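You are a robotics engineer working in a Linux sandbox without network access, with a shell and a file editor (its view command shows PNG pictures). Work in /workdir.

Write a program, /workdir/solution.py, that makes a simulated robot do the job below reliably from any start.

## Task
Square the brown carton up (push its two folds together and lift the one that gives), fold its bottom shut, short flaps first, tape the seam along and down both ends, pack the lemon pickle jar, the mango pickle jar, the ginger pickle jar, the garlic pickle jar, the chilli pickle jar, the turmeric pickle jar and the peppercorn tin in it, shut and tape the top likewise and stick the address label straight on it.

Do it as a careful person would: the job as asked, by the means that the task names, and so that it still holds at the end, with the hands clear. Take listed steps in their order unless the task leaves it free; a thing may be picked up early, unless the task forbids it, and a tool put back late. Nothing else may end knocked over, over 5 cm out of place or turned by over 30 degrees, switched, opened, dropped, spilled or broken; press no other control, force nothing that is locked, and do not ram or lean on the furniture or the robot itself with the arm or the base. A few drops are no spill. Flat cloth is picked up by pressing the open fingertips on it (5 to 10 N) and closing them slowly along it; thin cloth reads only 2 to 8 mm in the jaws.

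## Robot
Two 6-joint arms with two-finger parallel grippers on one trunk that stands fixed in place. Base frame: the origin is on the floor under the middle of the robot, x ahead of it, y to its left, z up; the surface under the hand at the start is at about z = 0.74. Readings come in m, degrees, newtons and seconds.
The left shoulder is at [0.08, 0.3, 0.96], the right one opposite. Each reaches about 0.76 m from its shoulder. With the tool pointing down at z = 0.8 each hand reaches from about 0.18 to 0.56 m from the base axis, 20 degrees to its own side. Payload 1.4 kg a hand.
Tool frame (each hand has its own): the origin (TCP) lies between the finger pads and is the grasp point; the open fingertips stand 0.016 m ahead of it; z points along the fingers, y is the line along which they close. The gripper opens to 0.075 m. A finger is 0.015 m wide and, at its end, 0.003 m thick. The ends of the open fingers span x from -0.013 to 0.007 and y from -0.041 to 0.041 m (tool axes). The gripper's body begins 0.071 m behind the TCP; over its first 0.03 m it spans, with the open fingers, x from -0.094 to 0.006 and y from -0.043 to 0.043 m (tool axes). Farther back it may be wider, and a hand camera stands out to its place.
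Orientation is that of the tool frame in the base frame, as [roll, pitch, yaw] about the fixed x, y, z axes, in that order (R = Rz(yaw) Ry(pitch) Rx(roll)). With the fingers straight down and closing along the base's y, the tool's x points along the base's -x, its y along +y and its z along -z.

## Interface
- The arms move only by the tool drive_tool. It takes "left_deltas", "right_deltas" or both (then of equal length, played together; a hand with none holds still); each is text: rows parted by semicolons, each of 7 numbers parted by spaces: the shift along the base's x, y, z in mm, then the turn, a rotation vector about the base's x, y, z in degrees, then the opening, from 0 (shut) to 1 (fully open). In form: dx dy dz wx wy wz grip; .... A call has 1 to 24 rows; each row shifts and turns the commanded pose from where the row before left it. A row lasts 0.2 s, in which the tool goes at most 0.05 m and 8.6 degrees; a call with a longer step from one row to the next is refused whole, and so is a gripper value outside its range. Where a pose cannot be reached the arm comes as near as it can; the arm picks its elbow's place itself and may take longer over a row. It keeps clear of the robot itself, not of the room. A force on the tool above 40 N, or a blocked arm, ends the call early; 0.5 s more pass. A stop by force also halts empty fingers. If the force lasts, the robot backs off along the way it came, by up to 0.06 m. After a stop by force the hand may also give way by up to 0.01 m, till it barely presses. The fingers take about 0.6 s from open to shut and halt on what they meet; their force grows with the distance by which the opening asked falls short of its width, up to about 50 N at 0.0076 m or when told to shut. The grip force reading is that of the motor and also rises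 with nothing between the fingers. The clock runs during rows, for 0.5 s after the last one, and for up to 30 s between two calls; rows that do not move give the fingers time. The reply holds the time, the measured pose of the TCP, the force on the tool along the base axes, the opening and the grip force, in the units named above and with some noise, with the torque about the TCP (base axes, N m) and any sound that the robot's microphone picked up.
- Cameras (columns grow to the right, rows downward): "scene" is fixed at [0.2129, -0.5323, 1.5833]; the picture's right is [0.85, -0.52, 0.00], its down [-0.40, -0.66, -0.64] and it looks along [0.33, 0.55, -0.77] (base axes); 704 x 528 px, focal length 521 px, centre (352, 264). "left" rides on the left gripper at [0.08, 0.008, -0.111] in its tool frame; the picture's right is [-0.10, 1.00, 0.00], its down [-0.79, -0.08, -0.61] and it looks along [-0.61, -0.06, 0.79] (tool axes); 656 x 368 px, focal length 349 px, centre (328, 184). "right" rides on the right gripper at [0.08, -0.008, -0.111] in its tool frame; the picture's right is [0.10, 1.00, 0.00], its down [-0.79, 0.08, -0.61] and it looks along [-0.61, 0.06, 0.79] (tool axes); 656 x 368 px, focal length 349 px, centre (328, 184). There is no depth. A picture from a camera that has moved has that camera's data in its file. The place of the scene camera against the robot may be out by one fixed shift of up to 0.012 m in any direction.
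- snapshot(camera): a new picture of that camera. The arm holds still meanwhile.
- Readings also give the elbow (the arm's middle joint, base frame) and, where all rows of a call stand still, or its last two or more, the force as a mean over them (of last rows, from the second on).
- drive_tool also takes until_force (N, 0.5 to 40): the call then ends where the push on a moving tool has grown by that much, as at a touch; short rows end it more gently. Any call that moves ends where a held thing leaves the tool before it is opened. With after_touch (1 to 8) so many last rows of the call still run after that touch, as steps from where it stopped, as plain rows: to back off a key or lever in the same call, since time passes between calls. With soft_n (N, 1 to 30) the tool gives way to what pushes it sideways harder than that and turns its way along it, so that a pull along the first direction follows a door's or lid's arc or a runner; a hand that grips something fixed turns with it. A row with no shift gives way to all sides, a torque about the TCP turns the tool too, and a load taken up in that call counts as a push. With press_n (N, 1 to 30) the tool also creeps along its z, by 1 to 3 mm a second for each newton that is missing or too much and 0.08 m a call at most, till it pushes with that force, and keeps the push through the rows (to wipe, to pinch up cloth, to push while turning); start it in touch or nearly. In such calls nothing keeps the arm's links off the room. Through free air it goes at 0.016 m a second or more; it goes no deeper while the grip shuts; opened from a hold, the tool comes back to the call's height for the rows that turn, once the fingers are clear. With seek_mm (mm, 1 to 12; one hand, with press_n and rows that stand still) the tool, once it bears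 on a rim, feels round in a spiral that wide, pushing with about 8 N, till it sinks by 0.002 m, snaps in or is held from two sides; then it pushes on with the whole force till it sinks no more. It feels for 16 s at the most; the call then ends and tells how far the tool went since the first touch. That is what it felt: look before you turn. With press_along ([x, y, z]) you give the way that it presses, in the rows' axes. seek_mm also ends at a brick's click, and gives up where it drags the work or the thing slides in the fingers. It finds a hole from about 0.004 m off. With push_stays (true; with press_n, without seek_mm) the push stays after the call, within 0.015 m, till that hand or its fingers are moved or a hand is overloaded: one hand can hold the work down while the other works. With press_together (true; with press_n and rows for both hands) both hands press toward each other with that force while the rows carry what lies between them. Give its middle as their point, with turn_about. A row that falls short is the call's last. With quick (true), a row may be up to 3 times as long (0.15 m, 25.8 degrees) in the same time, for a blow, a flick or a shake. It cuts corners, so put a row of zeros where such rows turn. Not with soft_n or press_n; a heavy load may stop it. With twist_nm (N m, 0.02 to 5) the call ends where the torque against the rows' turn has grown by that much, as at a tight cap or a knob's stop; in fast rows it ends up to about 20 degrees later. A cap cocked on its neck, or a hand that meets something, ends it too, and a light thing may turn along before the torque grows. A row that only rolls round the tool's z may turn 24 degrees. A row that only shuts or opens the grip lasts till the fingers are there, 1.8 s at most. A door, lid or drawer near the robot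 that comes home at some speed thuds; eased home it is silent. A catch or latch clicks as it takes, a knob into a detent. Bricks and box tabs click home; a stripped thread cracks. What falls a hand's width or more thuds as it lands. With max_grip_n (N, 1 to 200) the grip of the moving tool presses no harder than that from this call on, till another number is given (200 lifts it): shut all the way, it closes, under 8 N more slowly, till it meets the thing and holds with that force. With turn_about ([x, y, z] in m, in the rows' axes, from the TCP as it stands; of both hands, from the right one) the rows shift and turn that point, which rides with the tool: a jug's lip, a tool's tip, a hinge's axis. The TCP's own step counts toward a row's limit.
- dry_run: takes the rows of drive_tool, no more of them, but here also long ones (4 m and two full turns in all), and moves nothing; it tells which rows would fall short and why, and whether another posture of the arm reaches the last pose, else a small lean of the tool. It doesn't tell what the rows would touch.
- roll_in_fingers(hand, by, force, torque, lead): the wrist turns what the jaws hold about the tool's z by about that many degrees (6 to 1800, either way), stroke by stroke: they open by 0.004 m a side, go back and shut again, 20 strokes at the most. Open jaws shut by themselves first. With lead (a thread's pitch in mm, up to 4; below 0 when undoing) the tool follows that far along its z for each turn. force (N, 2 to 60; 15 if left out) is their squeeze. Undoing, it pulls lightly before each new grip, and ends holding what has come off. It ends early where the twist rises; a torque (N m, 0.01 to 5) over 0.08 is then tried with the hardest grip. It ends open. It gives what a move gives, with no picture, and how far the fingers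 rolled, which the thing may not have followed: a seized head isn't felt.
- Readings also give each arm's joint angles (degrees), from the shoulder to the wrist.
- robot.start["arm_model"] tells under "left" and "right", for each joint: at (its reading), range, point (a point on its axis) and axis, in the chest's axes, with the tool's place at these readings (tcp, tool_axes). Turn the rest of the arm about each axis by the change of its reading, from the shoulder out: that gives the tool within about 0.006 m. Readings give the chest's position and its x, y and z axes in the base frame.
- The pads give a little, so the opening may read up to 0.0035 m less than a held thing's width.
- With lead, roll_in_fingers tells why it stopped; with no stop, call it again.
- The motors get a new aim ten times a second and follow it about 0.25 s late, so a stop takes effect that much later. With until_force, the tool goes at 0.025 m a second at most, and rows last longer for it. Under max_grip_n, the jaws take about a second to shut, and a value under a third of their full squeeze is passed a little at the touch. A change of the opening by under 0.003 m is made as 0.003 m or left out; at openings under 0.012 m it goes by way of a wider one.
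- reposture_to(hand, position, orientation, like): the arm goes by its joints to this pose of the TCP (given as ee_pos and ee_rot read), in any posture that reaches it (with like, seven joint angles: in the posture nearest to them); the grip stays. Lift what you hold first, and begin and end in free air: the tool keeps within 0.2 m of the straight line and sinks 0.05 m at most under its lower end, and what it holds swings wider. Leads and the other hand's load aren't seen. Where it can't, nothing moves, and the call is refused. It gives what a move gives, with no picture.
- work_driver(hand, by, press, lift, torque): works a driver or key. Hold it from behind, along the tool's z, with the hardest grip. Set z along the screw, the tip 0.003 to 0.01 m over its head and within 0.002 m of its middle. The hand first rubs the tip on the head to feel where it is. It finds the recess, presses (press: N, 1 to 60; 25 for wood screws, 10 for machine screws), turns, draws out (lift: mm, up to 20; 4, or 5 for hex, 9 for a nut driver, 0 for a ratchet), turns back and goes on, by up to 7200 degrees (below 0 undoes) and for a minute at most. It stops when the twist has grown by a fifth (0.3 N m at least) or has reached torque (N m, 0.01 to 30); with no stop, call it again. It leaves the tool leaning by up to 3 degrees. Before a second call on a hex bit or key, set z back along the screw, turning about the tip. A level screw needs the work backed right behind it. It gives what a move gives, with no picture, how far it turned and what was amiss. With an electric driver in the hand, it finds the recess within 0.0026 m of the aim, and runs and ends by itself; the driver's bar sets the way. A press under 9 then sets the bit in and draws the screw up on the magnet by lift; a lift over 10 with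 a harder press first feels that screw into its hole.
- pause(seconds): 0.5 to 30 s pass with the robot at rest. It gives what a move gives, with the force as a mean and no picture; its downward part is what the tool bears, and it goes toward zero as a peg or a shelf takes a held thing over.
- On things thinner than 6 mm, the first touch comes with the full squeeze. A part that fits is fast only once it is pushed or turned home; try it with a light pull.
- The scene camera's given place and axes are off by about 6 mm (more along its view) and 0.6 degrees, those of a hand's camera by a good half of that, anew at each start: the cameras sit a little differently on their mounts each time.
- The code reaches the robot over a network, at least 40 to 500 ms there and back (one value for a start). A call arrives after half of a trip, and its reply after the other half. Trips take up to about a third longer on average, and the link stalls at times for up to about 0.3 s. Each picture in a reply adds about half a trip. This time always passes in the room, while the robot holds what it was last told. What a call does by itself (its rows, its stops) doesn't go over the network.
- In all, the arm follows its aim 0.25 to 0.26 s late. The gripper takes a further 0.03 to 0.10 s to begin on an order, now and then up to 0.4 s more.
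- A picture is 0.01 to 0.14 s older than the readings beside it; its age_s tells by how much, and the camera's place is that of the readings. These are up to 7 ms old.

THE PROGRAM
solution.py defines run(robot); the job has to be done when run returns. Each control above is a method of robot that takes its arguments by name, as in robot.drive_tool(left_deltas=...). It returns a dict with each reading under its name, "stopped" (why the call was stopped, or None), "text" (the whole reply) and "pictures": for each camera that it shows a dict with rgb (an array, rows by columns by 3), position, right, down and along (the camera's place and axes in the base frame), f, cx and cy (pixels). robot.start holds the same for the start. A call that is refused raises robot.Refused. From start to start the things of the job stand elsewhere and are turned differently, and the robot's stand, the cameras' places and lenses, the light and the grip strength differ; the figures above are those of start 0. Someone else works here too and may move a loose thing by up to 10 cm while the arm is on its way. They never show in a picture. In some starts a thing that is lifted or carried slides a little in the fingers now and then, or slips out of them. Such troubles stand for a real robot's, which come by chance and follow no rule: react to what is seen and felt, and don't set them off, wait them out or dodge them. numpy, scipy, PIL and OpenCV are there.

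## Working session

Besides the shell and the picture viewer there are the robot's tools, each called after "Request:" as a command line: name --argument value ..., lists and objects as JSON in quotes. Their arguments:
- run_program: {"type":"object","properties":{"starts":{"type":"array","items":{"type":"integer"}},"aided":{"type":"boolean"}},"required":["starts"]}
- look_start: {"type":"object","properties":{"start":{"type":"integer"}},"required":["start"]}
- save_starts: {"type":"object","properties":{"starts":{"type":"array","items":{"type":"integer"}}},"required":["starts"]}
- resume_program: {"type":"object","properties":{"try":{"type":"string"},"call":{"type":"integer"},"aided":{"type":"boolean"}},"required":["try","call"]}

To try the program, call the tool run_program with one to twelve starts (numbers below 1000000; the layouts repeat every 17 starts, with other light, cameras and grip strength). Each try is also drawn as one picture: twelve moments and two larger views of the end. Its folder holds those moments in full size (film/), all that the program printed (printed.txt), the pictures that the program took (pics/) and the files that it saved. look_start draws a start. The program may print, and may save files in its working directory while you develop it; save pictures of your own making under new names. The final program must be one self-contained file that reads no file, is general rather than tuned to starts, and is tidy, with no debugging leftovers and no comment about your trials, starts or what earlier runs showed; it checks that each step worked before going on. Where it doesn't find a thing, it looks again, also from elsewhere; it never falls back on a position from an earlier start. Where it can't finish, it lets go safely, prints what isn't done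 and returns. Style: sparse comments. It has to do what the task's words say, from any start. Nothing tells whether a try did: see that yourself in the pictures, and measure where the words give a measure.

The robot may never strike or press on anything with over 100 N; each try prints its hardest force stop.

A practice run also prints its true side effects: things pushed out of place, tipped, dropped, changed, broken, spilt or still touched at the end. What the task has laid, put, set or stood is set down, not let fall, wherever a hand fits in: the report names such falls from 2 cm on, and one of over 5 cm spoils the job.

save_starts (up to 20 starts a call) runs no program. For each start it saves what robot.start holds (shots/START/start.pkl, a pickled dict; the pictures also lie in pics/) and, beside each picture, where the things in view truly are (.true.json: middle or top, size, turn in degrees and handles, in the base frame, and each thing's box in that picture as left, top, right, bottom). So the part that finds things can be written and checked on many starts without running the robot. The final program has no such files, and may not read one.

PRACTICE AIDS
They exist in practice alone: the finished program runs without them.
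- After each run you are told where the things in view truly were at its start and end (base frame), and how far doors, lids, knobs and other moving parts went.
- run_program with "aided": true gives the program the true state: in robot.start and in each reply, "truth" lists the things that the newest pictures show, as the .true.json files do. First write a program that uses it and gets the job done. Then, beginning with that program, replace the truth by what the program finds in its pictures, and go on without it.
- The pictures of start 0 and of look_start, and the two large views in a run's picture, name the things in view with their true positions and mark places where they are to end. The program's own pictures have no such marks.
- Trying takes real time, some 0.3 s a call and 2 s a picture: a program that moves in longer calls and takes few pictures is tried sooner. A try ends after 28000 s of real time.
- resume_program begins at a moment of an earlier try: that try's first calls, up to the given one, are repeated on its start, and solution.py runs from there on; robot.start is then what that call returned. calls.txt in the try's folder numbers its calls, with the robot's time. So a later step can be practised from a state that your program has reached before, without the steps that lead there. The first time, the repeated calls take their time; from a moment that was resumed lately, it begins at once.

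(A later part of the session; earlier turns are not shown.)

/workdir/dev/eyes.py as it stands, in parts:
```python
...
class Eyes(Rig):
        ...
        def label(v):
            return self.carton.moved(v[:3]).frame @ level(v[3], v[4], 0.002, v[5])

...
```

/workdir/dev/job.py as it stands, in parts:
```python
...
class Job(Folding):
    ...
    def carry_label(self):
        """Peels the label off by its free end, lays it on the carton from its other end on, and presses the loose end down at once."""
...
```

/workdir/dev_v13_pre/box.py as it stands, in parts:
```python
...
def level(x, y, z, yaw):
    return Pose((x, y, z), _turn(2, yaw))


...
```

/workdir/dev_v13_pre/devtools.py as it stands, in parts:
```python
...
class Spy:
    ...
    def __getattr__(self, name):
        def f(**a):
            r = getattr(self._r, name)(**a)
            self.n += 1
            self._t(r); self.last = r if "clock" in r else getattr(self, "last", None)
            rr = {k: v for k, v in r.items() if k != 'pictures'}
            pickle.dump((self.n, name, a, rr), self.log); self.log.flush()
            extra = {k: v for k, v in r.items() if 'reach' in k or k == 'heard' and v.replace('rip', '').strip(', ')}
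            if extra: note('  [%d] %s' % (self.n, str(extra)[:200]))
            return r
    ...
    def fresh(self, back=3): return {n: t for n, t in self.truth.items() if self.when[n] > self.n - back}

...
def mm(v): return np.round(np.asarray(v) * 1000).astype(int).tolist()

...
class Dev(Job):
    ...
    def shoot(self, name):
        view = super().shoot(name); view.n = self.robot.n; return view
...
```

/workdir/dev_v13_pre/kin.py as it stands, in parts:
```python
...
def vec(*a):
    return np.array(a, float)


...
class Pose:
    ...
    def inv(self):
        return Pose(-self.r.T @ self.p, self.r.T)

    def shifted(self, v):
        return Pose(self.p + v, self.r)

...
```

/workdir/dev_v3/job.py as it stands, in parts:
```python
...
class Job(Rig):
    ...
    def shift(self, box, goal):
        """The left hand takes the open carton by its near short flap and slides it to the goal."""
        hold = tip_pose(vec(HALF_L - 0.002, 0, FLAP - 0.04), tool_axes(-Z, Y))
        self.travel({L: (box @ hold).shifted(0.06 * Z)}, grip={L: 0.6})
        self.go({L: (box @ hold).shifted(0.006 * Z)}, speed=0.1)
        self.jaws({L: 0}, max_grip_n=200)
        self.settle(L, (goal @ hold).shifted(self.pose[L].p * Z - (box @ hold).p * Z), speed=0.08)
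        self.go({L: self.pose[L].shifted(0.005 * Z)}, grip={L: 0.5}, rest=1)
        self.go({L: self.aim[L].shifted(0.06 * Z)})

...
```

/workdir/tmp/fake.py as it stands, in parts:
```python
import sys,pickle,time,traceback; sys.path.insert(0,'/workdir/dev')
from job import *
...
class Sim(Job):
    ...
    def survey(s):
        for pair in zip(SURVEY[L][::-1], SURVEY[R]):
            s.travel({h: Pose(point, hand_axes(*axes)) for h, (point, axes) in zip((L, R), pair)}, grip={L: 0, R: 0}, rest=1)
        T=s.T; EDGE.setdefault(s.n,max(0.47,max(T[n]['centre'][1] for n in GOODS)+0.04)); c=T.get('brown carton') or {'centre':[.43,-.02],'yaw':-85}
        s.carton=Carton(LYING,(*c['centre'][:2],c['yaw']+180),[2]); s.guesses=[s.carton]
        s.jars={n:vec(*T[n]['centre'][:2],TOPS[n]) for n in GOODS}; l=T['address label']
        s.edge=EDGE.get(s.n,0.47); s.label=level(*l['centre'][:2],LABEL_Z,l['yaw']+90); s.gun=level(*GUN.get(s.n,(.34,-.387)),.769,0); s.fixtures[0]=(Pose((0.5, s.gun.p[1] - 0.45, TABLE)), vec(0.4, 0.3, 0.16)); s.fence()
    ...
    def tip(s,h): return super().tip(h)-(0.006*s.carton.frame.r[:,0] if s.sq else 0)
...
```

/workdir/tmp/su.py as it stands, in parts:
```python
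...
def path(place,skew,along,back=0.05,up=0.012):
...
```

```bash
cd /workdir; sed -n 55,134p dev/devtools.py
```

```text
def mm(v): return np.round(np.asarray(v) * 1000).astype(int).tolist()

TRACE, CAMS = [], ["scene"]

class Dev(Job):
    looks, edge = True, 0.48
    def shoot(self, name):
        view = super().shoot(name); view.n = self.robot.n; return view
    def state(self):
        return {k: v for k, v in self.__dict__.items() if k not in ('robot', 'undo')}
    def keep(self, tag):
        pickle.dump((self.robot.n, self.state(), dict(kin.ERROR)), open('state_%s.pkl' % tag, 'wb'))
    def play(self, paths, *a, **k):
        try: return super().play(paths, *a, **k)
        finally:
            F = self.robot.last; line = ['#%d' % self.robot.n] + ['%s tip%s miss%s F%s w%.0f' % (h[0], mm(self.tip(h)), mm(self.aim[h] @ TIP - self.tip(h)), mm(vec(*F[h + '_wrist_force']) / 1000), self.width[h] * 1e3) for h in paths]
            if TRACE and getattr(self, 'step', None) in TRACE:
                for c in CAMS: self.shoot(c)
                T = self.robot.fresh(len(CAMS)); t = true_carton(T, self.carton.stance); c = T.get('brown carton')
                if t is not None: line.append('| moved %s %.0f %s tilt %s' % (mm(t[:2] - self.carton.place[:2]), t[2] - self.carton.place[2], np.round(t[3:]), c and c['tilt']))
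            with open('moves.txt', 'a') as f: print(*line, file=f)
    def fit_carton(self, views, guesses):
        pickle.dump(([v.n for v in views], [v.pose for v in views], [np.packbits(v.usable > .5) for v in views], [(g.stance, g.place, g.angles) for g in guesses], self.casts, self.jars, self.gun, self.robot.fresh(len(views) + 6 * (len(views) > 6))), open('fits.pkl', 'ab'))
        self.nviews = len(views); return super().fit_carton(views, guesses)
    def report(self, what, *a):
        s = self.robot; T = s.fresh(); out = ''
        if what == 'carton':
            v, share, stance = a; t = true_carton(s.fresh(self.nviews + 6 * (self.nviews > 6)), stance)
            out = '%s %s %s share %.2f' % (stance, mm(v[:2]), np.round(v[2:]), share) + ('' if t is None else ' ERR %s %.1f true %s' % (mm(v[:2] - t[:2]), v[2] - t[2], np.round(t[3:])))
        elif what == 'gun':
            g = gun_by_reel(*a[0]); t = s.truth.get('red tape gun'); out = '%s %.0f share %.2f' % (mm(g.p[:2]), a[0][2], a[1]) + (' ERR %s %.1f' % (mm((g.p - t['handles'][0])[:2]), a[0][2] - t['yaw']) if t else '')
        elif what == 'label':
            t = s.truth.get('address label'); out = '%s %.0f share %.2f' % (mm(a[0][:2]), a[0][2], a[1]) + (' ERR %s %.1f' % (mm(a[0][:2] - t['centre'][:2]), a[0][2] - t['yaw'] - 90) if t else '')
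        elif what == 'lid':
            name, seen, top, lean = a; t = s.truth.get(name); out = '%s lean %d' % (name[:6], lean) + (' was %s now %s' % (mm((top - t['centre'])[:2]), None if seen is None else mm((seen - t['centre'])[:2])) if t else ' seen %s' % (seen is not None))
        elif what == 'lying':
            t = s.truth.get(a[0]); out = '%s merit %.0f at %s lid %.0f' % (a[0][:6], a[1], mm(a[2].p[:2]), bearing(a[2].r[:, 2])) + (' ERR %s %.0f tilt %s' % (mm((a[2].p - t['centre'])[:2]), wrap(bearing(a[2].r[:, 2]) - t['yaw'] - 90, 180), t['tilt']) if t else '')
        elif what == 'roll': out = '%s %s' % (mm(a[:2]), mm(a[2]))
        else:
            out = ' '.join(str(np.round(x, 4) if isinstance(x, (float, np.ndarray)) else x) for x in a)
            if self.looks and what in ('arc', 'pressed', 'hold', 'gun up', 'view', 'label up', 'label down'):
                for c in {'gun up': (L, R), 'view': (L, 'scene'), 'label up': (R, 'scene'), 'label down': (R, 'scene')}.get(what, ('scene',)): self.shoot(c)
                T = s.fresh(); t = true_carton(T, self.carton.stance)
                if t is not None: out += ' moved %s %s' % (mm(t[:2] - self.carton.place[:2]), np.round(t[3:]))
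                t = T.get('address label')
                if t and 'label' in what: out += ' label %s yaw %.0f tilt %s' % (mm(self.carton.frame.inv() @ vec(*t['centre'])), wrap(t['yaw'] - 90 - self.carton.place[2], 180), t['tilt'])
        note('#%d %s %s' % (s.n, what, out))

class Abort(BaseException): pass

def play(robot, last=99, first=0, source=None, troubles=0):
    try: return _play(robot, last, first, source, troubles)
    except Abort: print('ABORTED')

def _play(robot, last, first, source, troubles):
    count = [0]
    if source:
        n, d, err = pickle.load(open('/workdir/runs/%s/state_%d.pkl' % (source, first), 'rb'))
        g = Dev.__new__(Dev); g.__dict__.update(d); g.robot = Spy(robot, n); kin.ERROR.update(err)
    else: g = Dev(Spy(robot))
    for k, (what, step) in list(enumerate(STEPS))[first:last + 1]:
        g.step = k; g.keep(k); note('== %d %s: call %d t %.0f' % (k, what, g.robot.n, g.robot.clock))
        def logged(job):
            try: step(job)
            except Exception as e:
                note('!! #%d %s %s' % (g.robot.n, str(e)[:200], [f.lineno for f in traceback.extract_tb(e.__traceback__) if 'job.py' in f.filename]))
                count[0] += 1
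                for c in (L, R, 'scene'): job.shoot(c)
                if count[0] > troubles: raise Abort
                raise
        if not g.attempt(logged): print('GAVE UP at', what); return g
    g.keep(k + 1); note('== end: call %d t %.0f' % (g.robot.n, g.robot.clock)); print('done to', what)
    return g

def revive(robot, source, state, n=0):
    _, d, err = pickle.load(open('/workdir/runs/%s/state_%s.pkl' % (source, state), 'rb'))
    g = Dev.__new__(Dev); g.__dict__.update(d); g.robot = Spy(robot, n); kin.ERROR.update(err); g.read(robot.start)
    for h in (L, R): g.place(h, g.pose[h]); g.grip[h] = min(1, g.width[h] / 0.0745)
    return g
```

```bash
cd /workdir; cat > solution.py <<'E'
import sys; sys.path.insert(0,'/workdir/dev')
from devtools import *
import job as J
class T(Dev):
    armed = False
    def find_label(self, views):
        super().find_label(views)
        if self.armed:
            self.label = self.label.shifted(self.dz * Z)
            c = itertools.count(); J.room_for = lambda *a: 0.001 * next(c)
    def state_now(self, tag):
        self.shoot('scene'); t = self.robot.fresh().get('address label') or {}
        fr = self.fr
        print(tag, 'tip', mm(fr.inv() @ self.tip(R)), 'w', round(self.width[R] * 1e3, 1), 'label', t and mm(fr.inv() @ vec(*t['centre'])), t.get('yaw'), t.get('tilt'))
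    def play(self, paths, *a, **k):
        closing = self.armed and R in paths and len(paths[R]) == 6 and paths[R][0][0] is paths[R][-1][0]
        if closing: self.state_now('before'); self.shoot(R)
        super().play(paths, *a, **k)
        if closing: self.state_now('ramp')
        if self.armed and 'max_grip_n' in k: self.state_now('shut')
    def report(self, what, *a):
        super().report(what, *a)
        if what == 'label up': self.state_now('up'); raise Abort
def run(robot):
    g = T(Spy(robot)); g.step = 0; g.survey()
    t = g.robot.truth['address label']; g.fr = level(*t['centre'], t['yaw'] + 90)
    g.dz = (0, 0.007, -0.007)[int(robot.start['pictures']['scene']['rgb'].sum()) % 3]; print('dz', g.dz)
    g.armed = True
    try: g.carry_label()
    except Abort: pass
    except Trouble as e: print('Trouble', e)
E
cd tmp; (OMP_NUM_THREADS=1 timeout 400 python fake.py > fake_out.txt 2>&1 &)
```

```text
(no output)
```

Request:
run_program --starts '[80,81,82,83,84,85,86,87,88,89,90,91]' --aided true

```text
start 80: the program ran to its end; ended at 68 s after 39 calls; force stops 0; side effects: pc label is still touched; picture: runs/114_start80/film.png
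truly, at the start (base frame, m): brown carton middle [0.449, -0.055, 0.742], turned -83.0 degrees; lemon pickle jar middle [0.316, 0.128, 0.775], turned 96.0 degrees; brown carton inside top [0.407, -0.06, 0.823], turned -83.0 degrees; mango pickle jar middle [0.463, 0.352, 0.775], turned -175.0 degrees; ginger pickle jar middle [0.501, 0.265, 0.775], turned -133.0 degrees; garlic pickle jar middle [0.566, 0.153, 0.775], turned -18.0 degrees; chilli pickle jar middle [0.622, 0.281, 0.775], turned 155.0 degrees; turmeric pickle jar middle [0.674, 0.08, 0.775], turned -58.0 degrees; peppercorn tin middle [0.433, 0.132, 0.766], turned 103.0 degrees; address label middle [0.778, -0.341, 0.815], turned -95.0 degrees; brown carton front bottom flap middle [0.361, -0.066, 0.742], turned to 0.0 degrees (shut 90.0, open 0.0); brown carton left bottom flap middle [0.361, -0.035, 0.748], turned to 0.0 degrees (shut 90.0, open 0.0); brown carton back bottom flap middle [0.381, -0.224, 0.751], turned to 0.0 degrees (shut 90.0, open 0.0); brown carton left wall middle [0.445, -0.025, 0.748], turned to 2.0 degrees (shut 90.0, open 0.0); brown carton right bottom flap middle [0.389, -0.254, 0.745], turned to -0.0 degrees (shut 90.0, open 0.0); brown carton back wall middle [0.469, -0.213, 0.751], turned to 178.0 degrees (shut 90.0, open 0.0)
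truly, at the end (base frame, m): lemon pickle jar middle [0.316, 0.128, 0.775], turned 96.0 degrees; brown carton inside top [0.407, -0.06, 0.823], turned -83.0 degrees; mango pickle jar middle [0.463, 0.352, 0.775], turned -175.0 degrees; ginger pickle jar middle [0.501, 0.265, 0.775], turned -133.0 degrees; garlic pickle jar middle [0.566, 0.153, 0.775], turned -18.0 degrees; chilli pickle jar middle [0.622, 0.281, 0.775], turned 155.0 degrees; peppercorn tin middle [0.433, 0.132, 0.766], turned 103.0 degrees; address label middle [0.638, -0.331, 0.885], turned -93.0 degrees; red tape gun middle [0.483, -0.42, 0.769], turned 0.0 degrees; brown carton right top flap middle [0.557, -0.232, 0.745], turned to -0.0 degrees (shut 90.0, open 0.0); brown carton back top flap middle [0.557, -0.202, 0.751], turned to 0.0 degrees (shut 90.0, open 0.0); brown carton right wall middle [0.473, -0.243, 0.745], turned to 2.0 degrees (shut 90.0, open 0.0); brown carton back wall middle [0.469, -0.213, 0.751], turned to 178.0 degrees (shut 90.0, open 0.0); label feeder middle [0.804, -0.343, 0.777], turned -95.0 degrees; brown carton right bottom flap middle [0.389, -0.254, 0.745], turned to -0.0 degrees (shut 90.0, open 0.0); brown carton back bottom flap middle [0.381, -0.224, 0.751], turned to 0.0 degrees (shut 90.0, open 0.0)
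truly, parts that move: brown carton front bottom flap turns from 90 (shut) to 0 (open) degrees: 0 at the start, 0 to 0 on the way, 0 at the end; brown carton left bottom flap turns from 90 (shut) to 0 (open) degrees: 0 at the start, 0 to 0 on the way, 0 at the end; brown carton back bottom flap turns from 90 (shut) to 0 (open) degrees: 0 at the start, 0 to 0 on the way, 0 at the end; brown carton left wall turns from 90 (shut) to 0 (open) degrees: 2 at the start, 2 to 2 on the way, 2 at the end; brown carton right bottom flap turns from 90 (shut) to 0 (open) degrees: -0 at the start, -0 to -0 on the way, -0 at the end; brown carton back wall turns from 90 (shut) to 0 (open) degrees: 178 at the start, 178 to 178 on the way, 178 at the end; brown carton left top flap turns from 90 (shut) to 0 (open) degrees: 0 at the start, 0 to 0 on the way, 0 at the end; brown carton front top flap turns from 90 (shut) to 0 (open) degrees: 0 at the start, 0 to 0 on the way, 0 at the end
dz 0.007
before tip [-44, -3, 4] w 49.0 label [0, 0, 0] -95.0 0
ramp tip [-47, -4, 1] w 15.4 label [0, 0, 1] -95.0 0
shut tip [-35, -4, 24] w 0.0 label [13, 1, 16] -94.0 10
up tip [-171, -7, 110] w 0.0 label [-140, -2, 70] -93.0 54

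start 81: the program ran to its end; ended at 54 s after 39 calls; force stops 0; side effects: pc label is still touched; picture: runs/114_start81/film.png
truly, at the start (base frame, m): brown carton middle [0.43, 0.059, 0.742], turned -88.0 degrees; lemon pickle jar middle [0.362, 0.248, 0.775], turned -55.0 degrees; brown carton inside top [0.388, 0.058, 0.824], turned -88.0 degrees; mango pickle jar middle [0.551, 0.419, 0.775], turned -158.0 degrees; ginger pickle jar middle [0.49, 0.27, 0.775], turned -89.0 degrees; garlic pickle jar middle [0.608, 0.16, 0.775], turned -86.0 degrees; chilli pickle jar middle [0.606, 0.021, 0.775], turned 163.0 degrees; turmeric pickle jar middle [0.644, 0.373, 0.775], turned 103.0 degrees; peppercorn tin middle [0.686, 0.144, 0.766], turned -139.0 degrees; address label middle [0.7, -0.26, 0.815], turned -90.0 degrees; brown carton back bottom flap middle [0.346, -0.103, 0.751], turned to 0.0 degrees (shut 90.0, open 0.0); brown carton front bottom flap middle [0.341, 0.057, 0.742], turned to -0.0 degrees (shut 90.0, open 0.0); brown carton left bottom flap middle [0.344, 0.087, 0.748], turned to 0.0 degrees (shut 90.0, open 0.0); brown carton right bottom flap middle [0.35, -0.133, 0.745], turned to -0.0 degrees (shut 90.0, open 0.0); brown carton left wall middle [0.429, 0.089, 0.748], turned to 2.0 degrees (shut 90.0, open 0.0); brown carton back wall middle [0.434, -0.101, 0.751], turned to 178.0 degrees (shut 90.0, open 0.0)
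truly, at the end (base frame, m): lemon pickle jar middle [0.362, 0.248, 0.775], turned -55.0 degrees; mango pickle jar middle [0.551, 0.419, 0.775], turned -158.0 degrees; ginger pickle jar middle [0.49, 0.27, 0.775], turned -89.0 degrees; garlic pickle jar middle [0.608, 0.16, 0.775], turned -86.0 degrees; chilli pickle jar middle [0.606, 0.021, 0.775], turned 163.0 degrees; turmeric pickle jar middle [0.644, 0.373, 0.775], turned 103.0 degrees; peppercorn tin middle [0.686, 0.144, 0.766], turned -139.0 degrees; address label middle [0.556, -0.259, 0.882], turned -90.0 degrees; red tape gun middle [0.483, -0.32, 0.769], turned 0.0 degrees; brown carton right top flap middle [0.52, -0.128, 0.745], turned to -0.0 degrees (shut 90.0, open 0.0); brown carton right wall middle [0.435, -0.131, 0.745], turned to 2.0 degrees (shut 90.0, open 0.0); brown carton back top flap middle [0.523, -0.098, 0.751], turned to 0.0 degrees (shut 90.0, open 0.0); brown carton back wall middle [0.434, -0.101, 0.751], turned to 178.0 degrees (shut 90.0, open 0.0); label feeder middle [0.725, -0.26, 0.777], turned -90.0 degrees; brown carton right bottom flap middle [0.35, -0.133, 0.745], turned to -0.0 degrees (shut 90.0, open 0.0); brown carton back bottom flap middle [0.346, -0.103, 0.751], turned to 0.0 degrees (shut 90.0, open 0.0)
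truly, parts that move: brown carton back bottom flap turns from 90 (shut) to 0 (open) degrees: 0 at the start, 0 to 0 on the way, 0 at the end; brown carton front bottom flap turns from 90 (shut) to 0 (open) degrees: -0 at the start, -0 to -0 on the way, -0 at the end; brown carton left bottom flap turns from 90 (shut) to 0 (open) degrees: 0 at the start, 0 to 0 on the way, 0 at the end; brown carton right bottom flap turns from 90 (shut) to 0 (open) degrees: -0 at the start, -0 to -0 on the way, -0 at the end; brown carton left wall turns from 90 (shut) to 0 (open) degrees: 2 at the start, 2 to 2 on the way, 2 at the end; brown carton back wall turns from 90 (shut) to 0 (open) degrees: 178 at the start, 178 to 178 on the way, 178 at the end; brown carton right wall turns from 90 (shut) to 0 (open) degrees: 2 at the start, 2 to 2 on the way, 2 at the end; brown carton right top flap turns from 90 (shut) to 0 (open) degrees: -0 at the start, -0 to -0 on the way, -0 at the end
dz 0
before tip [-43, -2, -4] w 49.1 label [0, 0, 0] -90.0 0
ramp tip [-44, -2, -5] w 15.1 label [0, 0, 0] -90.0 0
shut tip [-34, -2, 12] w 0.1 label [10, 2, 13] -90.0 1
up tip [-171, -3, 102] w 0.1 label [-144, 1, 67] -90.0 54

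start 82: the program ran to its end; ended at 55 s after 38 calls; force stops 0; side effects: pc label is still touched; picture: runs/114_start82/film.png
truly, at the start (base frame, m): brown carton middle [0.385, 0.06, 0.742], turned -59.0 degrees; lemon pickle jar middle [0.442, 0.264, 0.775], turned 56.0 degrees; brown carton inside top [0.349, 0.038, 0.823], turned -59.0 degrees; mango pickle jar middle [0.442, 0.372, 0.775], turned 156.0 degrees; ginger pickle jar middle [0.332, 0.242, 0.775], turned 112.0 degrees; garlic pickle jar middle [0.573, 0.392, 0.775], turned -70.0 degrees; chilli pickle jar middle [0.537, 0.306, 0.775], turned 110.0 degrees; turmeric pickle jar middle [0.302, 0.32, 0.775], turned 3.0 degrees; peppercorn tin middle [0.582, 0.077, 0.766], turned -100.0 degrees; address label middle [0.679, -0.308, 0.815], turned -76.0 degrees; brown carton left bottom flap middle [0.297, 0.041, 0.748], turned to 0.0 degrees (shut 90.0, open 0.0); brown carton front bottom flap middle [0.309, 0.013, 0.742], turned to 0.0 degrees (shut 90.0, open 0.0); brown carton back bottom flap middle [0.393, -0.123, 0.751], turned to 0.0 degrees (shut 90.0, open 0.0); brown carton left wall middle [0.369, 0.085, 0.748], turned to 2.0 degrees (shut 90.0, open 0.0); brown carton back wall middle [0.469, -0.077, 0.751], turned to 178.0 degrees (shut 90.0, open 0.0); brown carton left top flap middle [0.442, 0.13, 0.748], turned to 0.0 degrees (shut 90.0, open 0.0)
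truly, at the end (base frame, m): lemon pickle jar middle [0.442, 0.264, 0.775], turned 56.0 degrees; brown carton inside top [0.349, 0.038, 0.823], turned -59.0 degrees; mango pickle jar middle [0.442, 0.372, 0.775], turned 156.0 degrees; ginger pickle jar middle [0.332, 0.242, 0.775], turned 112.0 degrees; garlic pickle jar middle [0.573, 0.392, 0.775], turned -70.0 degrees; chilli pickle jar middle [0.537, 0.306, 0.775], turned 110.0 degrees; turmeric pickle jar middle [0.302, 0.32, 0.775], turned 3.0 degrees; peppercorn tin middle [0.582, 0.077, 0.766], turned -100.0 degrees; address label middle [0.54, -0.34, 0.881], turned -75.0 degrees; red tape gun middle [0.433, -0.37, 0.769], turned 0.0 degrees; label feeder middle [0.704, -0.301, 0.777], turned -76.0 degrees; brown carton right bottom flap middle [0.412, -0.147, 0.745], turned to -0.0 degrees (shut 90.0, open 0.0); lemon half middle [0.435, -0.585, 0.757], turned -90.0 degrees; lemon coaster middle [0.435, -0.585, 0.743], turned -90.0 degrees; brown carton back bottom flap middle [0.393, -0.123, 0.751], turned to 0.0 degrees (shut 90.0, open 0.0); brown carton right wall middle [0.485, -0.103, 0.745], turned to 2.0 degrees (shut 90.0, open 0.0)
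truly, parts that move: brown carton left bottom flap turns from 90 (shut) to 0 (open) degrees: 0 at the start, 0 to 0 on the way, 0 at the end; brown carton front bottom flap turns from 90 (shut) to 0 (open) degrees: 0 at the start, 0 to 0 on the way, 0 at the end; brown carton back bottom flap turns from 90 (shut) to 0 (open) degrees: 0 at the start, 0 to 0 on the way, 0 at the end; brown carton left wall turns from 90 (shut) to 0 (open) degrees: 2 at the start, 2 to 2 on the way, 2 at the end; brown carton back wall turns from 90 (shut) to 0 (open) degrees: 178 at the start, 178 to 178 on the way, 178 at the end; brown carton left top flap turns from 90 (shut) to 0 (open) degrees: 0 at the start, 0 to 0 on the way, 0 at the end; brown carton front top flap turns from 90 (shut) to 0 (open) degrees: 0 at the start, 0 to 0 on the way, 0 at the end; brown carton right bottom flap turns from 90 (shut) to 0 (open) degrees: -0 at the start, -0 to -0 on the way, -0 at the end
dz 0
before tip [-42, 1, -5] w 49.5 label [0, 0, 0] -76.0 0
ramp tip [-42, 0, -5] w 15.4 label [0, 0, 0] -76.0 0
shut tip [-30, -2, 14] w 0.2 label [13, -1, 12] -75.0 0
up tip [-168, 1, 103] w 0.2 label [-142, 4, 66] -75.0 54

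start 83: the program ran to its end; ended at 53 s after 38 calls; force stops 0; side effects: pc label is still touched; picture: runs/114_start83/film.png
truly, at the start (base frame, m): brown carton middle [0.438, 0.056, 0.742], turned -72.0 degrees; lemon pickle jar middle [0.324, 0.236, 0.775], turned 138.0 degrees; brown carton inside top [0.398, 0.043, 0.823], turned -72.0 degrees; mango pickle jar middle [0.394, 0.385, 0.775], turned -36.0 degrees; ginger pickle jar middle [0.479, 0.234, 0.775], turned -75.0 degrees; garlic pickle jar middle [0.505, 0.375, 0.775], turned 111.0 degrees; chilli pickle jar middle [0.409, 0.476, 0.775], turned 161.0 degrees; turmeric pickle jar middle [0.591, 0.297, 0.775], turned -91.0 degrees; peppercorn tin middle [0.649, 0.033, 0.766], turned 156.0 degrees; address label middle [0.671, -0.297, 0.815], turned -123.0 degrees; brown carton front bottom flap middle [0.353, 0.029, 0.742], turned to 0.0 degrees (shut 90.0, open 0.0); brown carton left bottom flap middle [0.348, 0.059, 0.748], turned to 0.0 degrees (shut 90.0, open 0.0); brown carton back bottom flap middle [0.403, -0.123, 0.751], turned to 0.0 degrees (shut 90.0, open 0.0); brown carton left wall middle [0.428, 0.085, 0.748], turned to 2.0 degrees (shut 90.0, open 0.0); brown carton right bottom flap middle [0.416, -0.151, 0.745], turned to -0.0 degrees (shut 90.0, open 0.0); brown carton back wall middle [0.487, -0.096, 0.751], turned to 178.0 degrees (shut 90.0, open 0.0)
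truly, at the end (base frame, m): lemon pickle jar middle [0.324, 0.236, 0.775], turned 138.0 degrees; brown carton inside top [0.398, 0.043, 0.823], turned -72.0 degrees; mango pickle jar middle [0.394, 0.385, 0.775], turned -36.0 degrees; ginger pickle jar middle [0.479, 0.234, 0.775], turned -75.0 degrees; garlic pickle jar middle [0.505, 0.375, 0.775], turned 111.0 degrees; chilli pickle jar middle [0.409, 0.476, 0.775], turned 161.0 degrees; turmeric pickle jar middle [0.591, 0.297, 0.775], turned -91.0 degrees; peppercorn tin middle [0.649, 0.033, 0.766], turned 156.0 degrees; address label middle [0.545, -0.217, 0.882], turned -122.0 degrees; brown carton right wall middle [0.497, -0.124, 0.745], turned to 2.0 degrees (shut 90.0, open 0.0); brown carton back wall middle [0.487, -0.096, 0.751], turned to 178.0 degrees (shut 90.0, open 0.0); brown carton right bottom flap middle [0.416, -0.151, 0.745], turned to -0.0 degrees (shut 90.0, open 0.0); brown carton right top flap middle [0.577, -0.098, 0.745], turned to -0.0 degrees (shut 90.0, open 0.0); brown carton back bottom flap middle [0.403, -0.123, 0.751], turned to 0.0 degrees (shut 90.0, open 0.0); brown carton back top flap middle [0.572, -0.068, 0.751], turned to 0.0 degrees (shut 90.0, open 0.0); red tape gun middle [0.433, -0.37, 0.769], turned 0.0 degrees
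truly, parts that move: brown carton front bottom flap turns from 90 (shut) to 0 (open) degrees: 0 at the start, 0 to 0 on the way, 0 at the end; brown carton left bottom flap turns from 90 (shut) to 0 (open) degrees: 0 at the start, 0 to 0 on the way, 0 at the end; brown carton back bottom flap turns from 90 (shut) to 0 (open) degrees: 0 at the start, 0 to 0 on the way, 0 at the end; brown carton left wall turns from 90 (shut) to 0 (open) degrees: 2 at the start, 2 to 2 on the way, 2 at the end; brown carton right bottom flap turns from 90 (shut) to 0 (open) degrees: -0 at the start, -0 to -0 on the way, -0 at the end; brown carton back wall turns from 90 (shut) to 0 (open) degrees: 178 at the start, 178 to 178 on the way, 178 at the end; brown carton left top flap turns from 90 (shut) to 0 (open) degrees: 0 at the start, 0 to 0 on the way, 0 at the end; brown carton right wall turns from 90 (shut) to 0 (open) degrees: 2 at the start, 2 to 2 on the way, 2 at the end
dz -0.007
before tip [-41, -2, -12] w 49.8 label [0, 0, 0] -123.0 0
ramp tip [-37, -2, -7] w 15.7 label [0, 0, 2] -123.0 0
shut tip [-32, 0, 7] w 0.1 label [4, 1, 13] -123.0 0
up tip [-168, -3, 96] w 0.1 label [-149, -2, 67] -122.0 54

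start 84: the program ran to its end; ended at 50 s after 39 calls; force stops 0; side effects: pc label is still touched; picture: runs/114_start84/film.png
truly, at the start (base frame, m): brown carton middle [0.485, 0.03, 0.742], turned -90.0 degrees; lemon pickle jar middle [0.614, 0.384, 0.775], turned -97.0 degrees; brown carton inside top [0.443, 0.03, 0.823], turned -90.0 degrees; mango pickle jar middle [0.659, 0.267, 0.775], turned -32.0 degrees; ginger pickle jar middle [0.664, 0.148, 0.775], turned 95.0 degrees; garlic pickle jar middle [0.4, 0.392, 0.775], turned -12.0 degrees; chilli pickle jar middle [0.47, 0.221, 0.775], turned 180.0 degrees; turmeric pickle jar middle [0.373, 0.186, 0.775], turned 87.0 degrees; peppercorn tin middle [0.652, -0.042, 0.766], turned -121.0 degrees; address label middle [0.7, -0.31, 0.815], turned -90.0 degrees; brown carton back bottom flap middle [0.396, -0.13, 0.751], turned to 0.0 degrees (shut 90.0, open 0.0); brown carton front bottom flap middle [0.396, 0.03, 0.742], turned to 0.0 degrees (shut 90.0, open 0.0); brown carton left bottom flap middle [0.4, 0.06, 0.748], turned to 0.0 degrees (shut 90.0, open 0.0); brown carton right bottom flap middle [0.4, -0.16, 0.745], turned to -0.0 degrees (shut 90.0, open 0.0); brown carton back wall middle [0.485, -0.13, 0.751], turned to 178.0 degrees (shut 90.0, open 0.0); brown carton left wall middle [0.485, 0.06, 0.748], turned to 2.0 degrees (shut 90.0, open 0.0)
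truly, at the end (base frame, m): lemon pickle jar middle [0.614, 0.384, 0.775], turned -97.0 degrees; mango pickle jar middle [0.659, 0.267, 0.775], turned -32.0 degrees; ginger pickle jar middle [0.664, 0.148, 0.775], turned 95.0 degrees; garlic pickle jar middle [0.4, 0.392, 0.775], turned -12.0 degrees; chilli pickle jar middle [0.47, 0.221, 0.775], turned 180.0 degrees; turmeric pickle jar middle [0.373, 0.186, 0.775], turned 87.0 degrees; peppercorn tin middle [0.652, -0.042, 0.766], turned -121.0 degrees; address label middle [0.558, -0.311, 0.893], turned -90.0 degrees; red tape gun middle [0.483, -0.37, 0.769], turned 0.0 degrees; brown carton right wall middle [0.485, -0.16, 0.745], turned to 2.0 degrees (shut 90.0, open 0.0); brown carton right top flap middle [0.57, -0.16, 0.745], turned to -0.0 degrees (shut 90.0, open 0.0); label feeder middle [0.726, -0.31, 0.777], turned -90.0 degrees; brown carton back wall middle [0.485, -0.13, 0.751], turned to 178.0 degrees (shut 90.0, open 0.0); brown carton back top flap middle [0.574, -0.13, 0.751], turned to 0.0 degrees (shut 90.0, open 0.0); brown carton right bottom flap middle [0.4, -0.16, 0.745], turned to -0.0 degrees (shut 90.0, open 0.0); brown carton back bottom flap middle [0.396, -0.13, 0.751], turned to 0.0 degrees (shut 90.0, open 0.0)
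truly, parts that move: brown carton back bottom flap turns from 90 (shut) to 0 (open) degrees: 0 at the start, 0 to 0 on the way, 0 at the end; brown carton front bottom flap turns from 90 (shut) to 0 (open) degrees: 0 at the start, 0 to 0 on the way, 0 at the end; brown carton left bottom flap turns from 90 (shut) to 0 (open) degrees: 0 at the start, 0 to 0 on the way, 0 at the end; brown carton right bottom flap turns from 90 (shut) to 0 (open) degrees: -0 at the start, -0 to -0 on the way, -0 at the end; brown carton back wall turns from 90 (shut) to 0 (open) degrees: 178 at the start, 178 to 178 on the way, 178 at the end; brown carton left wall turns from 90 (shut) to 0 (open) degrees: 2 at the start, 2 to 2 on the way, 2 at the end; brown carton right wall turns from 90 (shut) to 0 (open) degrees: 2 at the start, 2 to 2 on the way, 2 at the end; brown carton right top flap turns from 90 (shut) to 0 (open) degrees: -0 at the start, -0 to -0 on the way, -0 at the end
dz 0.007
before tip [-40, -2, 4] w 49.0 label [0, 0, 0] -90.0 0
ramp tip [-42, -2, 1] w 15.0 label [0, 0, 3] -90.0 0
shut tip [-30, -2, 19] w 0.0 label [13, 1, 16] -89.0 8
up tip [-168, -3, 112] w 0.0 label [-142, -1, 78] -90.0 53

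start 85: the program ran to its end; ended at 50 s after 39 calls; force stops 0; side effects: pc label is still touched; picture: runs/114_start85/film.png
truly, at the start (base frame, m): brown carton middle [0.401, 0.014, 0.742], turned -78.0 degrees; lemon pickle jar middle [0.308, 0.204, 0.775], turned 126.0 degrees; brown carton inside top [0.36, 0.005, 0.824], turned -78.0 degrees; mango pickle jar middle [0.564, 0.45, 0.775], turned 49.0 degrees; ginger pickle jar middle [0.432, 0.452, 0.775], turned 179.0 degrees; garlic pickle jar middle [0.304, 0.289, 0.775], turned 35.0 degrees; chilli pickle jar middle [0.623, 0.077, 0.775], turned -30.0 degrees; turmeric pickle jar middle [0.412, 0.331, 0.775], turned 7.0 degrees; peppercorn tin middle [0.55, 0.165, 0.766], turned -175.0 degrees; address label middle [0.766, -0.304, 0.815], turned -66.0 degrees; brown carton left bottom flap middle [0.312, 0.026, 0.748], turned to 0.0 degrees (shut 90.0, open 0.0); brown carton front bottom flap middle [0.315, -0.004, 0.742], turned to -0.0 degrees (shut 90.0, open 0.0); brown carton left wall middle [0.395, 0.044, 0.748], turned to 2.0 degrees (shut 90.0, open 0.0); brown carton back bottom flap middle [0.349, -0.161, 0.751], turned to 0.0 degrees (shut 90.0, open 0.0); brown carton right bottom flap middle [0.359, -0.189, 0.745], turned to -0.0 degrees (shut 90.0, open 0.0); brown carton back wall middle [0.435, -0.142, 0.751], turned to 178.0 degrees (shut 90.0, open 0.0)
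truly, at the end (base frame, m): brown carton inside top [0.36, 0.005, 0.824], turned -78.0 degrees; mango pickle jar middle [0.564, 0.45, 0.775], turned 49.0 degrees; ginger pickle jar middle [0.432, 0.452, 0.775], turned 179.0 degrees; garlic pickle jar middle [0.304, 0.289, 0.775], turned 35.0 degrees; chilli pickle jar middle [0.623, 0.077, 0.775], turned -30.0 degrees; turmeric pickle jar middle [0.412, 0.331, 0.775], turned 7.0 degrees; peppercorn tin middle [0.55, 0.165, 0.766], turned -175.0 degrees; address label middle [0.638, -0.361, 0.891], turned -65.0 degrees; red tape gun middle [0.433, -0.37, 0.769], turned 0.0 degrees; label feeder middle [0.79, -0.294, 0.777], turned -66.0 degrees; brown carton right top flap middle [0.525, -0.153, 0.745], turned to -0.0 degrees (shut 90.0, open 0.0); brown carton left wall middle [0.395, 0.044, 0.748], turned to 2.0 degrees (shut 90.0, open 0.0); brown carton left bottom flap middle [0.312, 0.026, 0.748], turned to 0.0 degrees (shut 90.0, open 0.0); brown carton right wall middle [0.442, -0.171, 0.745], turned to 2.0 degrees (shut 90.0, open 0.0); brown carton back top flap middle [0.522, -0.123, 0.751], turned to 0.0 degrees (shut 90.0, open 0.0); brown carton left top flap middle [0.478, 0.062, 0.748], turned to 0.0 degrees (shut 90.0, open 0.0)
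truly, parts that move: brown carton left bottom flap turns from 90 (shut) to 0 (open) degrees: 0 at the start, 0 to 0 on the way, 0 at the end; brown carton front bottom flap turns from 90 (shut) to 0 (open) degrees: -0 at the start, -0 to -0 on the way, -0 at the end; brown carton left wall turns from 90 (shut) to 0 (open) degrees: 2 at the start, 2 to 2 on the way, 2 at the end; brown carton back bottom flap turns from 90 (shut) to 0 (open) degrees: 0 at the start, 0 to 0 on the way, 0 at the end; brown carton right bottom flap turns from 90 (shut) to 0 (open) degrees: -0 at the start, -0 to -0 on the way, -0 at the end; brown carton back wall turns from 90 (shut) to 0 (open) degrees: 178 at the start, 178 to 178 on the way, 178 at the end; brown carton left top flap turns from 90 (shut) to 0 (open) degrees: 0 at the start, 0 to 0 on the way, 0 at the end; brown carton front top flap turns from 90 (shut) to 0 (open) degrees: -0 at the start, -0 to -0 on the way, -0 at the end
dz 0.007
before tip [-44, -1, 3] w 49.0 label [0, 0, 0] -66.0 0
ramp tip [-45, -1, 1] w 15.1 label [0, 0, 3] -66.0 1
shut tip [-40, -2, 15] w 0.2 label [5, 0, 13] -66.0 0
up tip [-168, -2, 112] w 0.2 label [-140, 0, 76] -65.0 53

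start 86: the program ran to its end; ended at 49 s after 37 calls; force stops 0; side effects: pc label is still touched; picture: runs/114_start86/film.png
truly, at the start (base frame, m): brown carton middle [0.396, -0.011, 0.742], turned -100.0 degrees; lemon pickle jar middle [0.498, 0.161, 0.775], turned 104.0 degrees; brown carton inside top [0.354, -0.003, 0.823], turned -100.0 degrees; mango pickle jar middle [0.265, 0.215, 0.775], turned 162.0 degrees; ginger pickle jar middle [0.386, 0.178, 0.775], turned -117.0 degrees; garlic pickle jar middle [0.505, 0.296, 0.775], turned 149.0 degrees; chilli pickle jar middle [0.585, 0.089, 0.775], turned -107.0 degrees; turmeric pickle jar middle [0.619, 0.296, 0.775], turned 59.0 degrees; peppercorn tin middle [0.579, -0.012, 0.766], turned 5.0 degrees; address label middle [0.649, -0.354, 0.815], turned -66.0 degrees; brown carton back bottom flap middle [0.28, -0.152, 0.751], turned to 0.0 degrees (shut 90.0, open 0.0); brown carton back wall middle [0.367, -0.168, 0.751], turned to 178.0 degrees (shut 90.0, open 0.0); brown carton right bottom flap middle [0.278, -0.182, 0.745], turned to -0.0 degrees (shut 90.0, open 0.0); brown carton right wall middle [0.361, -0.198, 0.745], turned to 2.0 degrees (shut 90.0, open 0.0); brown carton front bottom flap middle [0.308, 0.005, 0.742], turned to 0.0 degrees (shut 90.0, open 0.0); brown carton back top flap middle [0.454, -0.184, 0.751], turned to 0.0 degrees (shut 90.0, open 0.0)
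truly, at the end (base frame, m): lemon pickle jar middle [0.498, 0.161, 0.775], turned 104.0 degrees; brown carton inside top [0.354, -0.003, 0.823], turned -100.0 degrees; mango pickle jar middle [0.265, 0.215, 0.775], turned 162.0 degrees; ginger pickle jar middle [0.386, 0.178, 0.775], turned -117.0 degrees; garlic pickle jar middle [0.505, 0.296, 0.775], turned 149.0 degrees; chilli pickle jar middle [0.585, 0.089, 0.775], turned -107.0 degrees; turmeric pickle jar middle [0.619, 0.296, 0.775], turned 59.0 degrees; peppercorn tin middle [0.579, -0.012, 0.766], turned 5.0 degrees; address label middle [0.522, -0.41, 0.885], turned -76.0 degrees; red tape gun middle [0.383, -0.42, 0.769], turned 0.0 degrees; label feeder middle [0.673, -0.343, 0.777], turned -66.0 degrees; lemon half middle [0.385, -0.635, 0.757], turned -90.0 degrees; brown carton right top flap middle [0.445, -0.213, 0.745], turned to -0.0 degrees (shut 90.0, open 0.0); lemon coaster middle [0.385, -0.635, 0.743], turned -90.0 degrees; brown carton back top flap middle [0.454, -0.184, 0.751], turned to 0.0 degrees (shut 90.0, open 0.0); wooden plunger middle [0.475, -0.685, 0.765], turned -90.0 degrees
truly, parts that move: brown carton back bottom flap turns from 90 (shut) to 0 (open) degrees: 0 at the start, 0 to 0 on the way, 0 at the end; brown carton back wall turns from 90 (shut) to 0 (open) degrees: 178 at the start, 178 to 178 on the way, 178 at the end; brown carton right bottom flap turns from 90 (shut) to 0 (open) degrees: -0 at the start, -0 to -0 on the way, -0 at the end; brown carton right wall turns from 90 (shut) to 0 (open) degrees: 2 at the start, 2 to 2 on the way, 2 at the end; brown carton front bottom flap turns from 90 (shut) to 0 (open) degrees: 0 at the start, 0 to 0 on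 the way, 0 at the end; brown carton back top flap turns from 90 (shut) to 0 (open) degrees: 0 at the start, 0 to 0 on the way, 0 at the end; brown carton left bottom flap turns from 90 (shut) to 0 (open) degrees: 0 at the start, 0 to 0 on the way, 0 at the end; brown carton left wall turns from 90 (shut) to 0 (open) degrees: 2 at the start, 2 to 2 on the way, 2 at the end
dz 0
before tip [-47, 3, -3] w 49.2 label [0, 0, 0] -66.0 0
ramp tip [-47, 3, -5] w 15.2 label [0, 0, 0] -66.0 0
shut tip [-45, 0, -1] w 0.7 label [7, -3, 5] -66.0 1
up tip [-173, 5, 105] w 0.0 label [-139, 0, 70] -76.0 50

start 87: the program ran to its end; ended at 63 s after 40 calls; force stops 0; side effects: pc label is still touched; picture: runs/114_start87/film.png
truly, at the start (base frame, m): brown carton middle [0.435, -0.07, 0.742], turned -90.0 degrees; lemon pickle jar middle [0.317, 0.129, 0.775], turned -117.0 degrees; brown carton inside top [0.393, -0.07, 0.823], turned -90.0 degrees; mango pickle jar middle [0.483, 0.282, 0.775], turned -104.0 degrees; ginger pickle jar middle [0.449, 0.101, 0.775], turned -111.0 degrees; garlic pickle jar middle [0.392, 0.271, 0.775], turned -17.0 degrees; chilli pickle jar middle [0.429, 0.181, 0.775], turned 22.0 degrees; turmeric pickle jar middle [0.296, 0.252, 0.775], turned 52.0 degrees; peppercorn tin middle [0.537, 0.171, 0.766], turned 158.0 degrees; address label middle [0.65, -0.41, 0.815], turned -90.0 degrees; brown carton left bottom flap middle [0.35, -0.04, 0.748], turned to 0.0 degrees (shut 90.0, open 0.0); brown carton front bottom flap middle [0.346, -0.07, 0.742], turned to 0.0 degrees (shut 90.0, open 0.0); brown carton left wall middle [0.435, -0.04, 0.748], turned to 2.0 degrees (shut 90.0, open 0.0); brown carton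 back bottom flap middle [0.346, -0.23, 0.751], turned to 0.0 degrees (shut 90.0, open 0.0); brown carton right bottom flap middle [0.35, -0.26, 0.745], turned to -0.0 degrees (shut 90.0, open 0.0); brown carton back wall middle [0.435, -0.23, 0.751], turned to 178.0 degrees (shut 90.0, open 0.0)
truly, at the end (base frame, m): lemon pickle jar middle [0.317, 0.129, 0.775], turned -117.0 degrees; brown carton inside top [0.393, -0.07, 0.823], turned -90.0 degrees; mango pickle jar middle [0.483, 0.282, 0.775], turned -104.0 degrees; ginger pickle jar middle [0.449, 0.101, 0.775], turned -111.0 degrees; garlic pickle jar middle [0.392, 0.271, 0.775], turned -17.0 degrees; chilli pickle jar middle [0.429, 0.181, 0.775], turned 22.0 degrees; turmeric pickle jar middle [0.296, 0.252, 0.775], turned 52.0 degrees; peppercorn tin middle [0.537, 0.171, 0.766], turned 158.0 degrees; address label middle [0.505, -0.41, 0.879], turned -89.0 degrees; red tape gun middle [0.433, -0.47, 0.769], turned 0.0 degrees; brown carton right wall middle [0.435, -0.26, 0.745], turned to 2.0 degrees (shut 90.0, open 0.0); brown carton right top flap middle [0.52, -0.26, 0.745], turned to -0.0 degrees (shut 90.0, open 0.0); label feeder middle [0.676, -0.41, 0.777], turned -90.0 degrees; brown carton back wall middle [0.435, -0.23, 0.751], turned to 178.0 degrees (shut 90.0, open 0.0); brown carton back top flap middle [0.524, -0.23, 0.751], turned to 0.0 degrees (shut 90.0, open 0.0); brown carton right bottom flap middle [0.35, -0.26, 0.745], turned to -0.0 degrees (shut 90.0, open 0.0)
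truly, parts that move: brown carton left bottom flap turns from 90 (shut) to 0 (open) degrees: 0 at the start, 0 to 0 on the way, 0 at the end; brown carton front bottom flap turns from 90 (shut) to 0 (open) degrees: 0 at the start, 0 to 0 on the way, 0 at the end; brown carton left wall turns from 90 (shut) to 0 (open) degrees: 2 at the start, 2 to 2 on the way, 2 at the end; brown carton back bottom flap turns from 90 (shut) to 0 (open) degrees: 0 at the start, 0 to 0 on the way, 0 at the end; brown carton right bottom flap turns from 90 (shut) to 0 (open) degrees: -0 at the start, -0 to -0 on the way, -0 at the end; brown carton back wall turns from 90 (shut) to 0 (open) degrees: 178 at the start, 178 to 178 on the way, 178 at the end; brown carton left top flap turns from 90 (shut) to 0 (open) degrees: 0 at the start, 0 to 0 on the way, 0 at the end; brown carton front top flap turns from 90 (shut) to 0 (open) degrees: 0 at the start, 0 to 0 on the way, 0 at the end
dz -0.007
before tip [-42, -4, -13] w 49.9 label [0, 0, 0] -90.0 0
ramp tip [-38, -5, -4] w 15.9 label [1, 0, 2] -90.0 0
shut tip [-33, -6, 13] w 0.3 label [7, 0, 13] -89.0 0
up tip [-168, -5, 98] w 0.3 label [-145, 0, 64] -89.0 54

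start 88: the program ran to its end; ended at 44 s after 29 calls; force stops 0; side effects: pc label is still touched; picture: runs/114_start88/film.png
truly, at the start (base frame, m): brown carton middle [0.365, 0.053, 0.742], turned -57.0 degrees; lemon pickle jar middle [0.65, -0.011, 0.775], turned 153.0 degrees; brown carton inside top [0.33, 0.031, 0.823], turned -57.0 degrees; mango pickle jar middle [0.331, 0.281, 0.775], turned -77.0 degrees; ginger pickle jar middle [0.423, 0.238, 0.775], turned 60.0 degrees; garlic pickle jar middle [0.454, 0.376, 0.775], turned 16.0 degrees; chilli pickle jar middle [0.622, 0.294, 0.775], turned -132.0 degrees; turmeric pickle jar middle [0.539, 0.199, 0.775], turned 169.0 degrees; peppercorn tin middle [0.65, 0.206, 0.766], turned 170.0 degrees; address label middle [0.667, -0.339, 0.815], turned -90.0 degrees; brown carton left top flap middle [0.421, 0.125, 0.748], turned to 0.0 degrees (shut 90.0, open 0.0); brown carton left wall middle [0.349, 0.079, 0.748], turned to 2.0 degrees (shut 90.0, open 0.0); brown carton front bottom flap middle [0.291, 0.005, 0.742], turned to 0.0 degrees (shut 90.0, open 0.0); brown carton left bottom flap middle [0.278, 0.033, 0.748], turned to 0.0 degrees (shut 90.0, open 0.0); brown carton front top flap middle [0.44, 0.101, 0.742], turned to 0.0 degrees (shut 90.0, open 0.0); brown carton back bottom flap middle [0.377, -0.129, 0.751], turned to 0.0 degrees (shut 90.0, open 0.0)
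truly, at the end (base frame, m): lemon pickle jar middle [0.65, -0.011, 0.775], turned 153.0 degrees; mango pickle jar middle [0.331, 0.281, 0.775], turned -77.0 degrees; ginger pickle jar middle [0.423, 0.238, 0.775], turned 60.0 degrees; garlic pickle jar middle [0.454, 0.376, 0.775], turned 16.0 degrees; chilli pickle jar middle [0.622, 0.294, 0.775], turned -132.0 degrees; turmeric pickle jar middle [0.539, 0.199, 0.775], turned 169.0 degrees; peppercorn tin middle [0.65, 0.206, 0.766], turned 170.0 degrees; address label middle [0.667, -0.339, 0.817], turned -90.0 degrees; label feeder middle [0.693, -0.339, 0.777], turned -90.0 degrees; red tape gun middle [0.434, -0.37, 0.769], turned 0.0 degrees; brown carton right bottom flap middle [0.396, -0.152, 0.745], turned to -0.0 degrees (shut 90.0, open 0.0); brown carton left wall middle [0.349, 0.079, 0.748], turned to 2.0 degrees (shut 90.0, open 0.0); brown carton back wall middle [0.452, -0.081, 0.751], turned to 178.0 degrees (shut 90.0, open 0.0); brown carton left bottom flap middle [0.278, 0.033, 0.748], turned to 0.0 degrees (shut 90.0, open 0.0); brown carton back bottom flap middle [0.377, -0.129, 0.751], turned to 0.0 degrees (shut 90.0, open 0.0); brown carton back top flap middle [0.526, -0.033, 0.751], turned to 0.0 degrees (shut 90.0, open 0.0)
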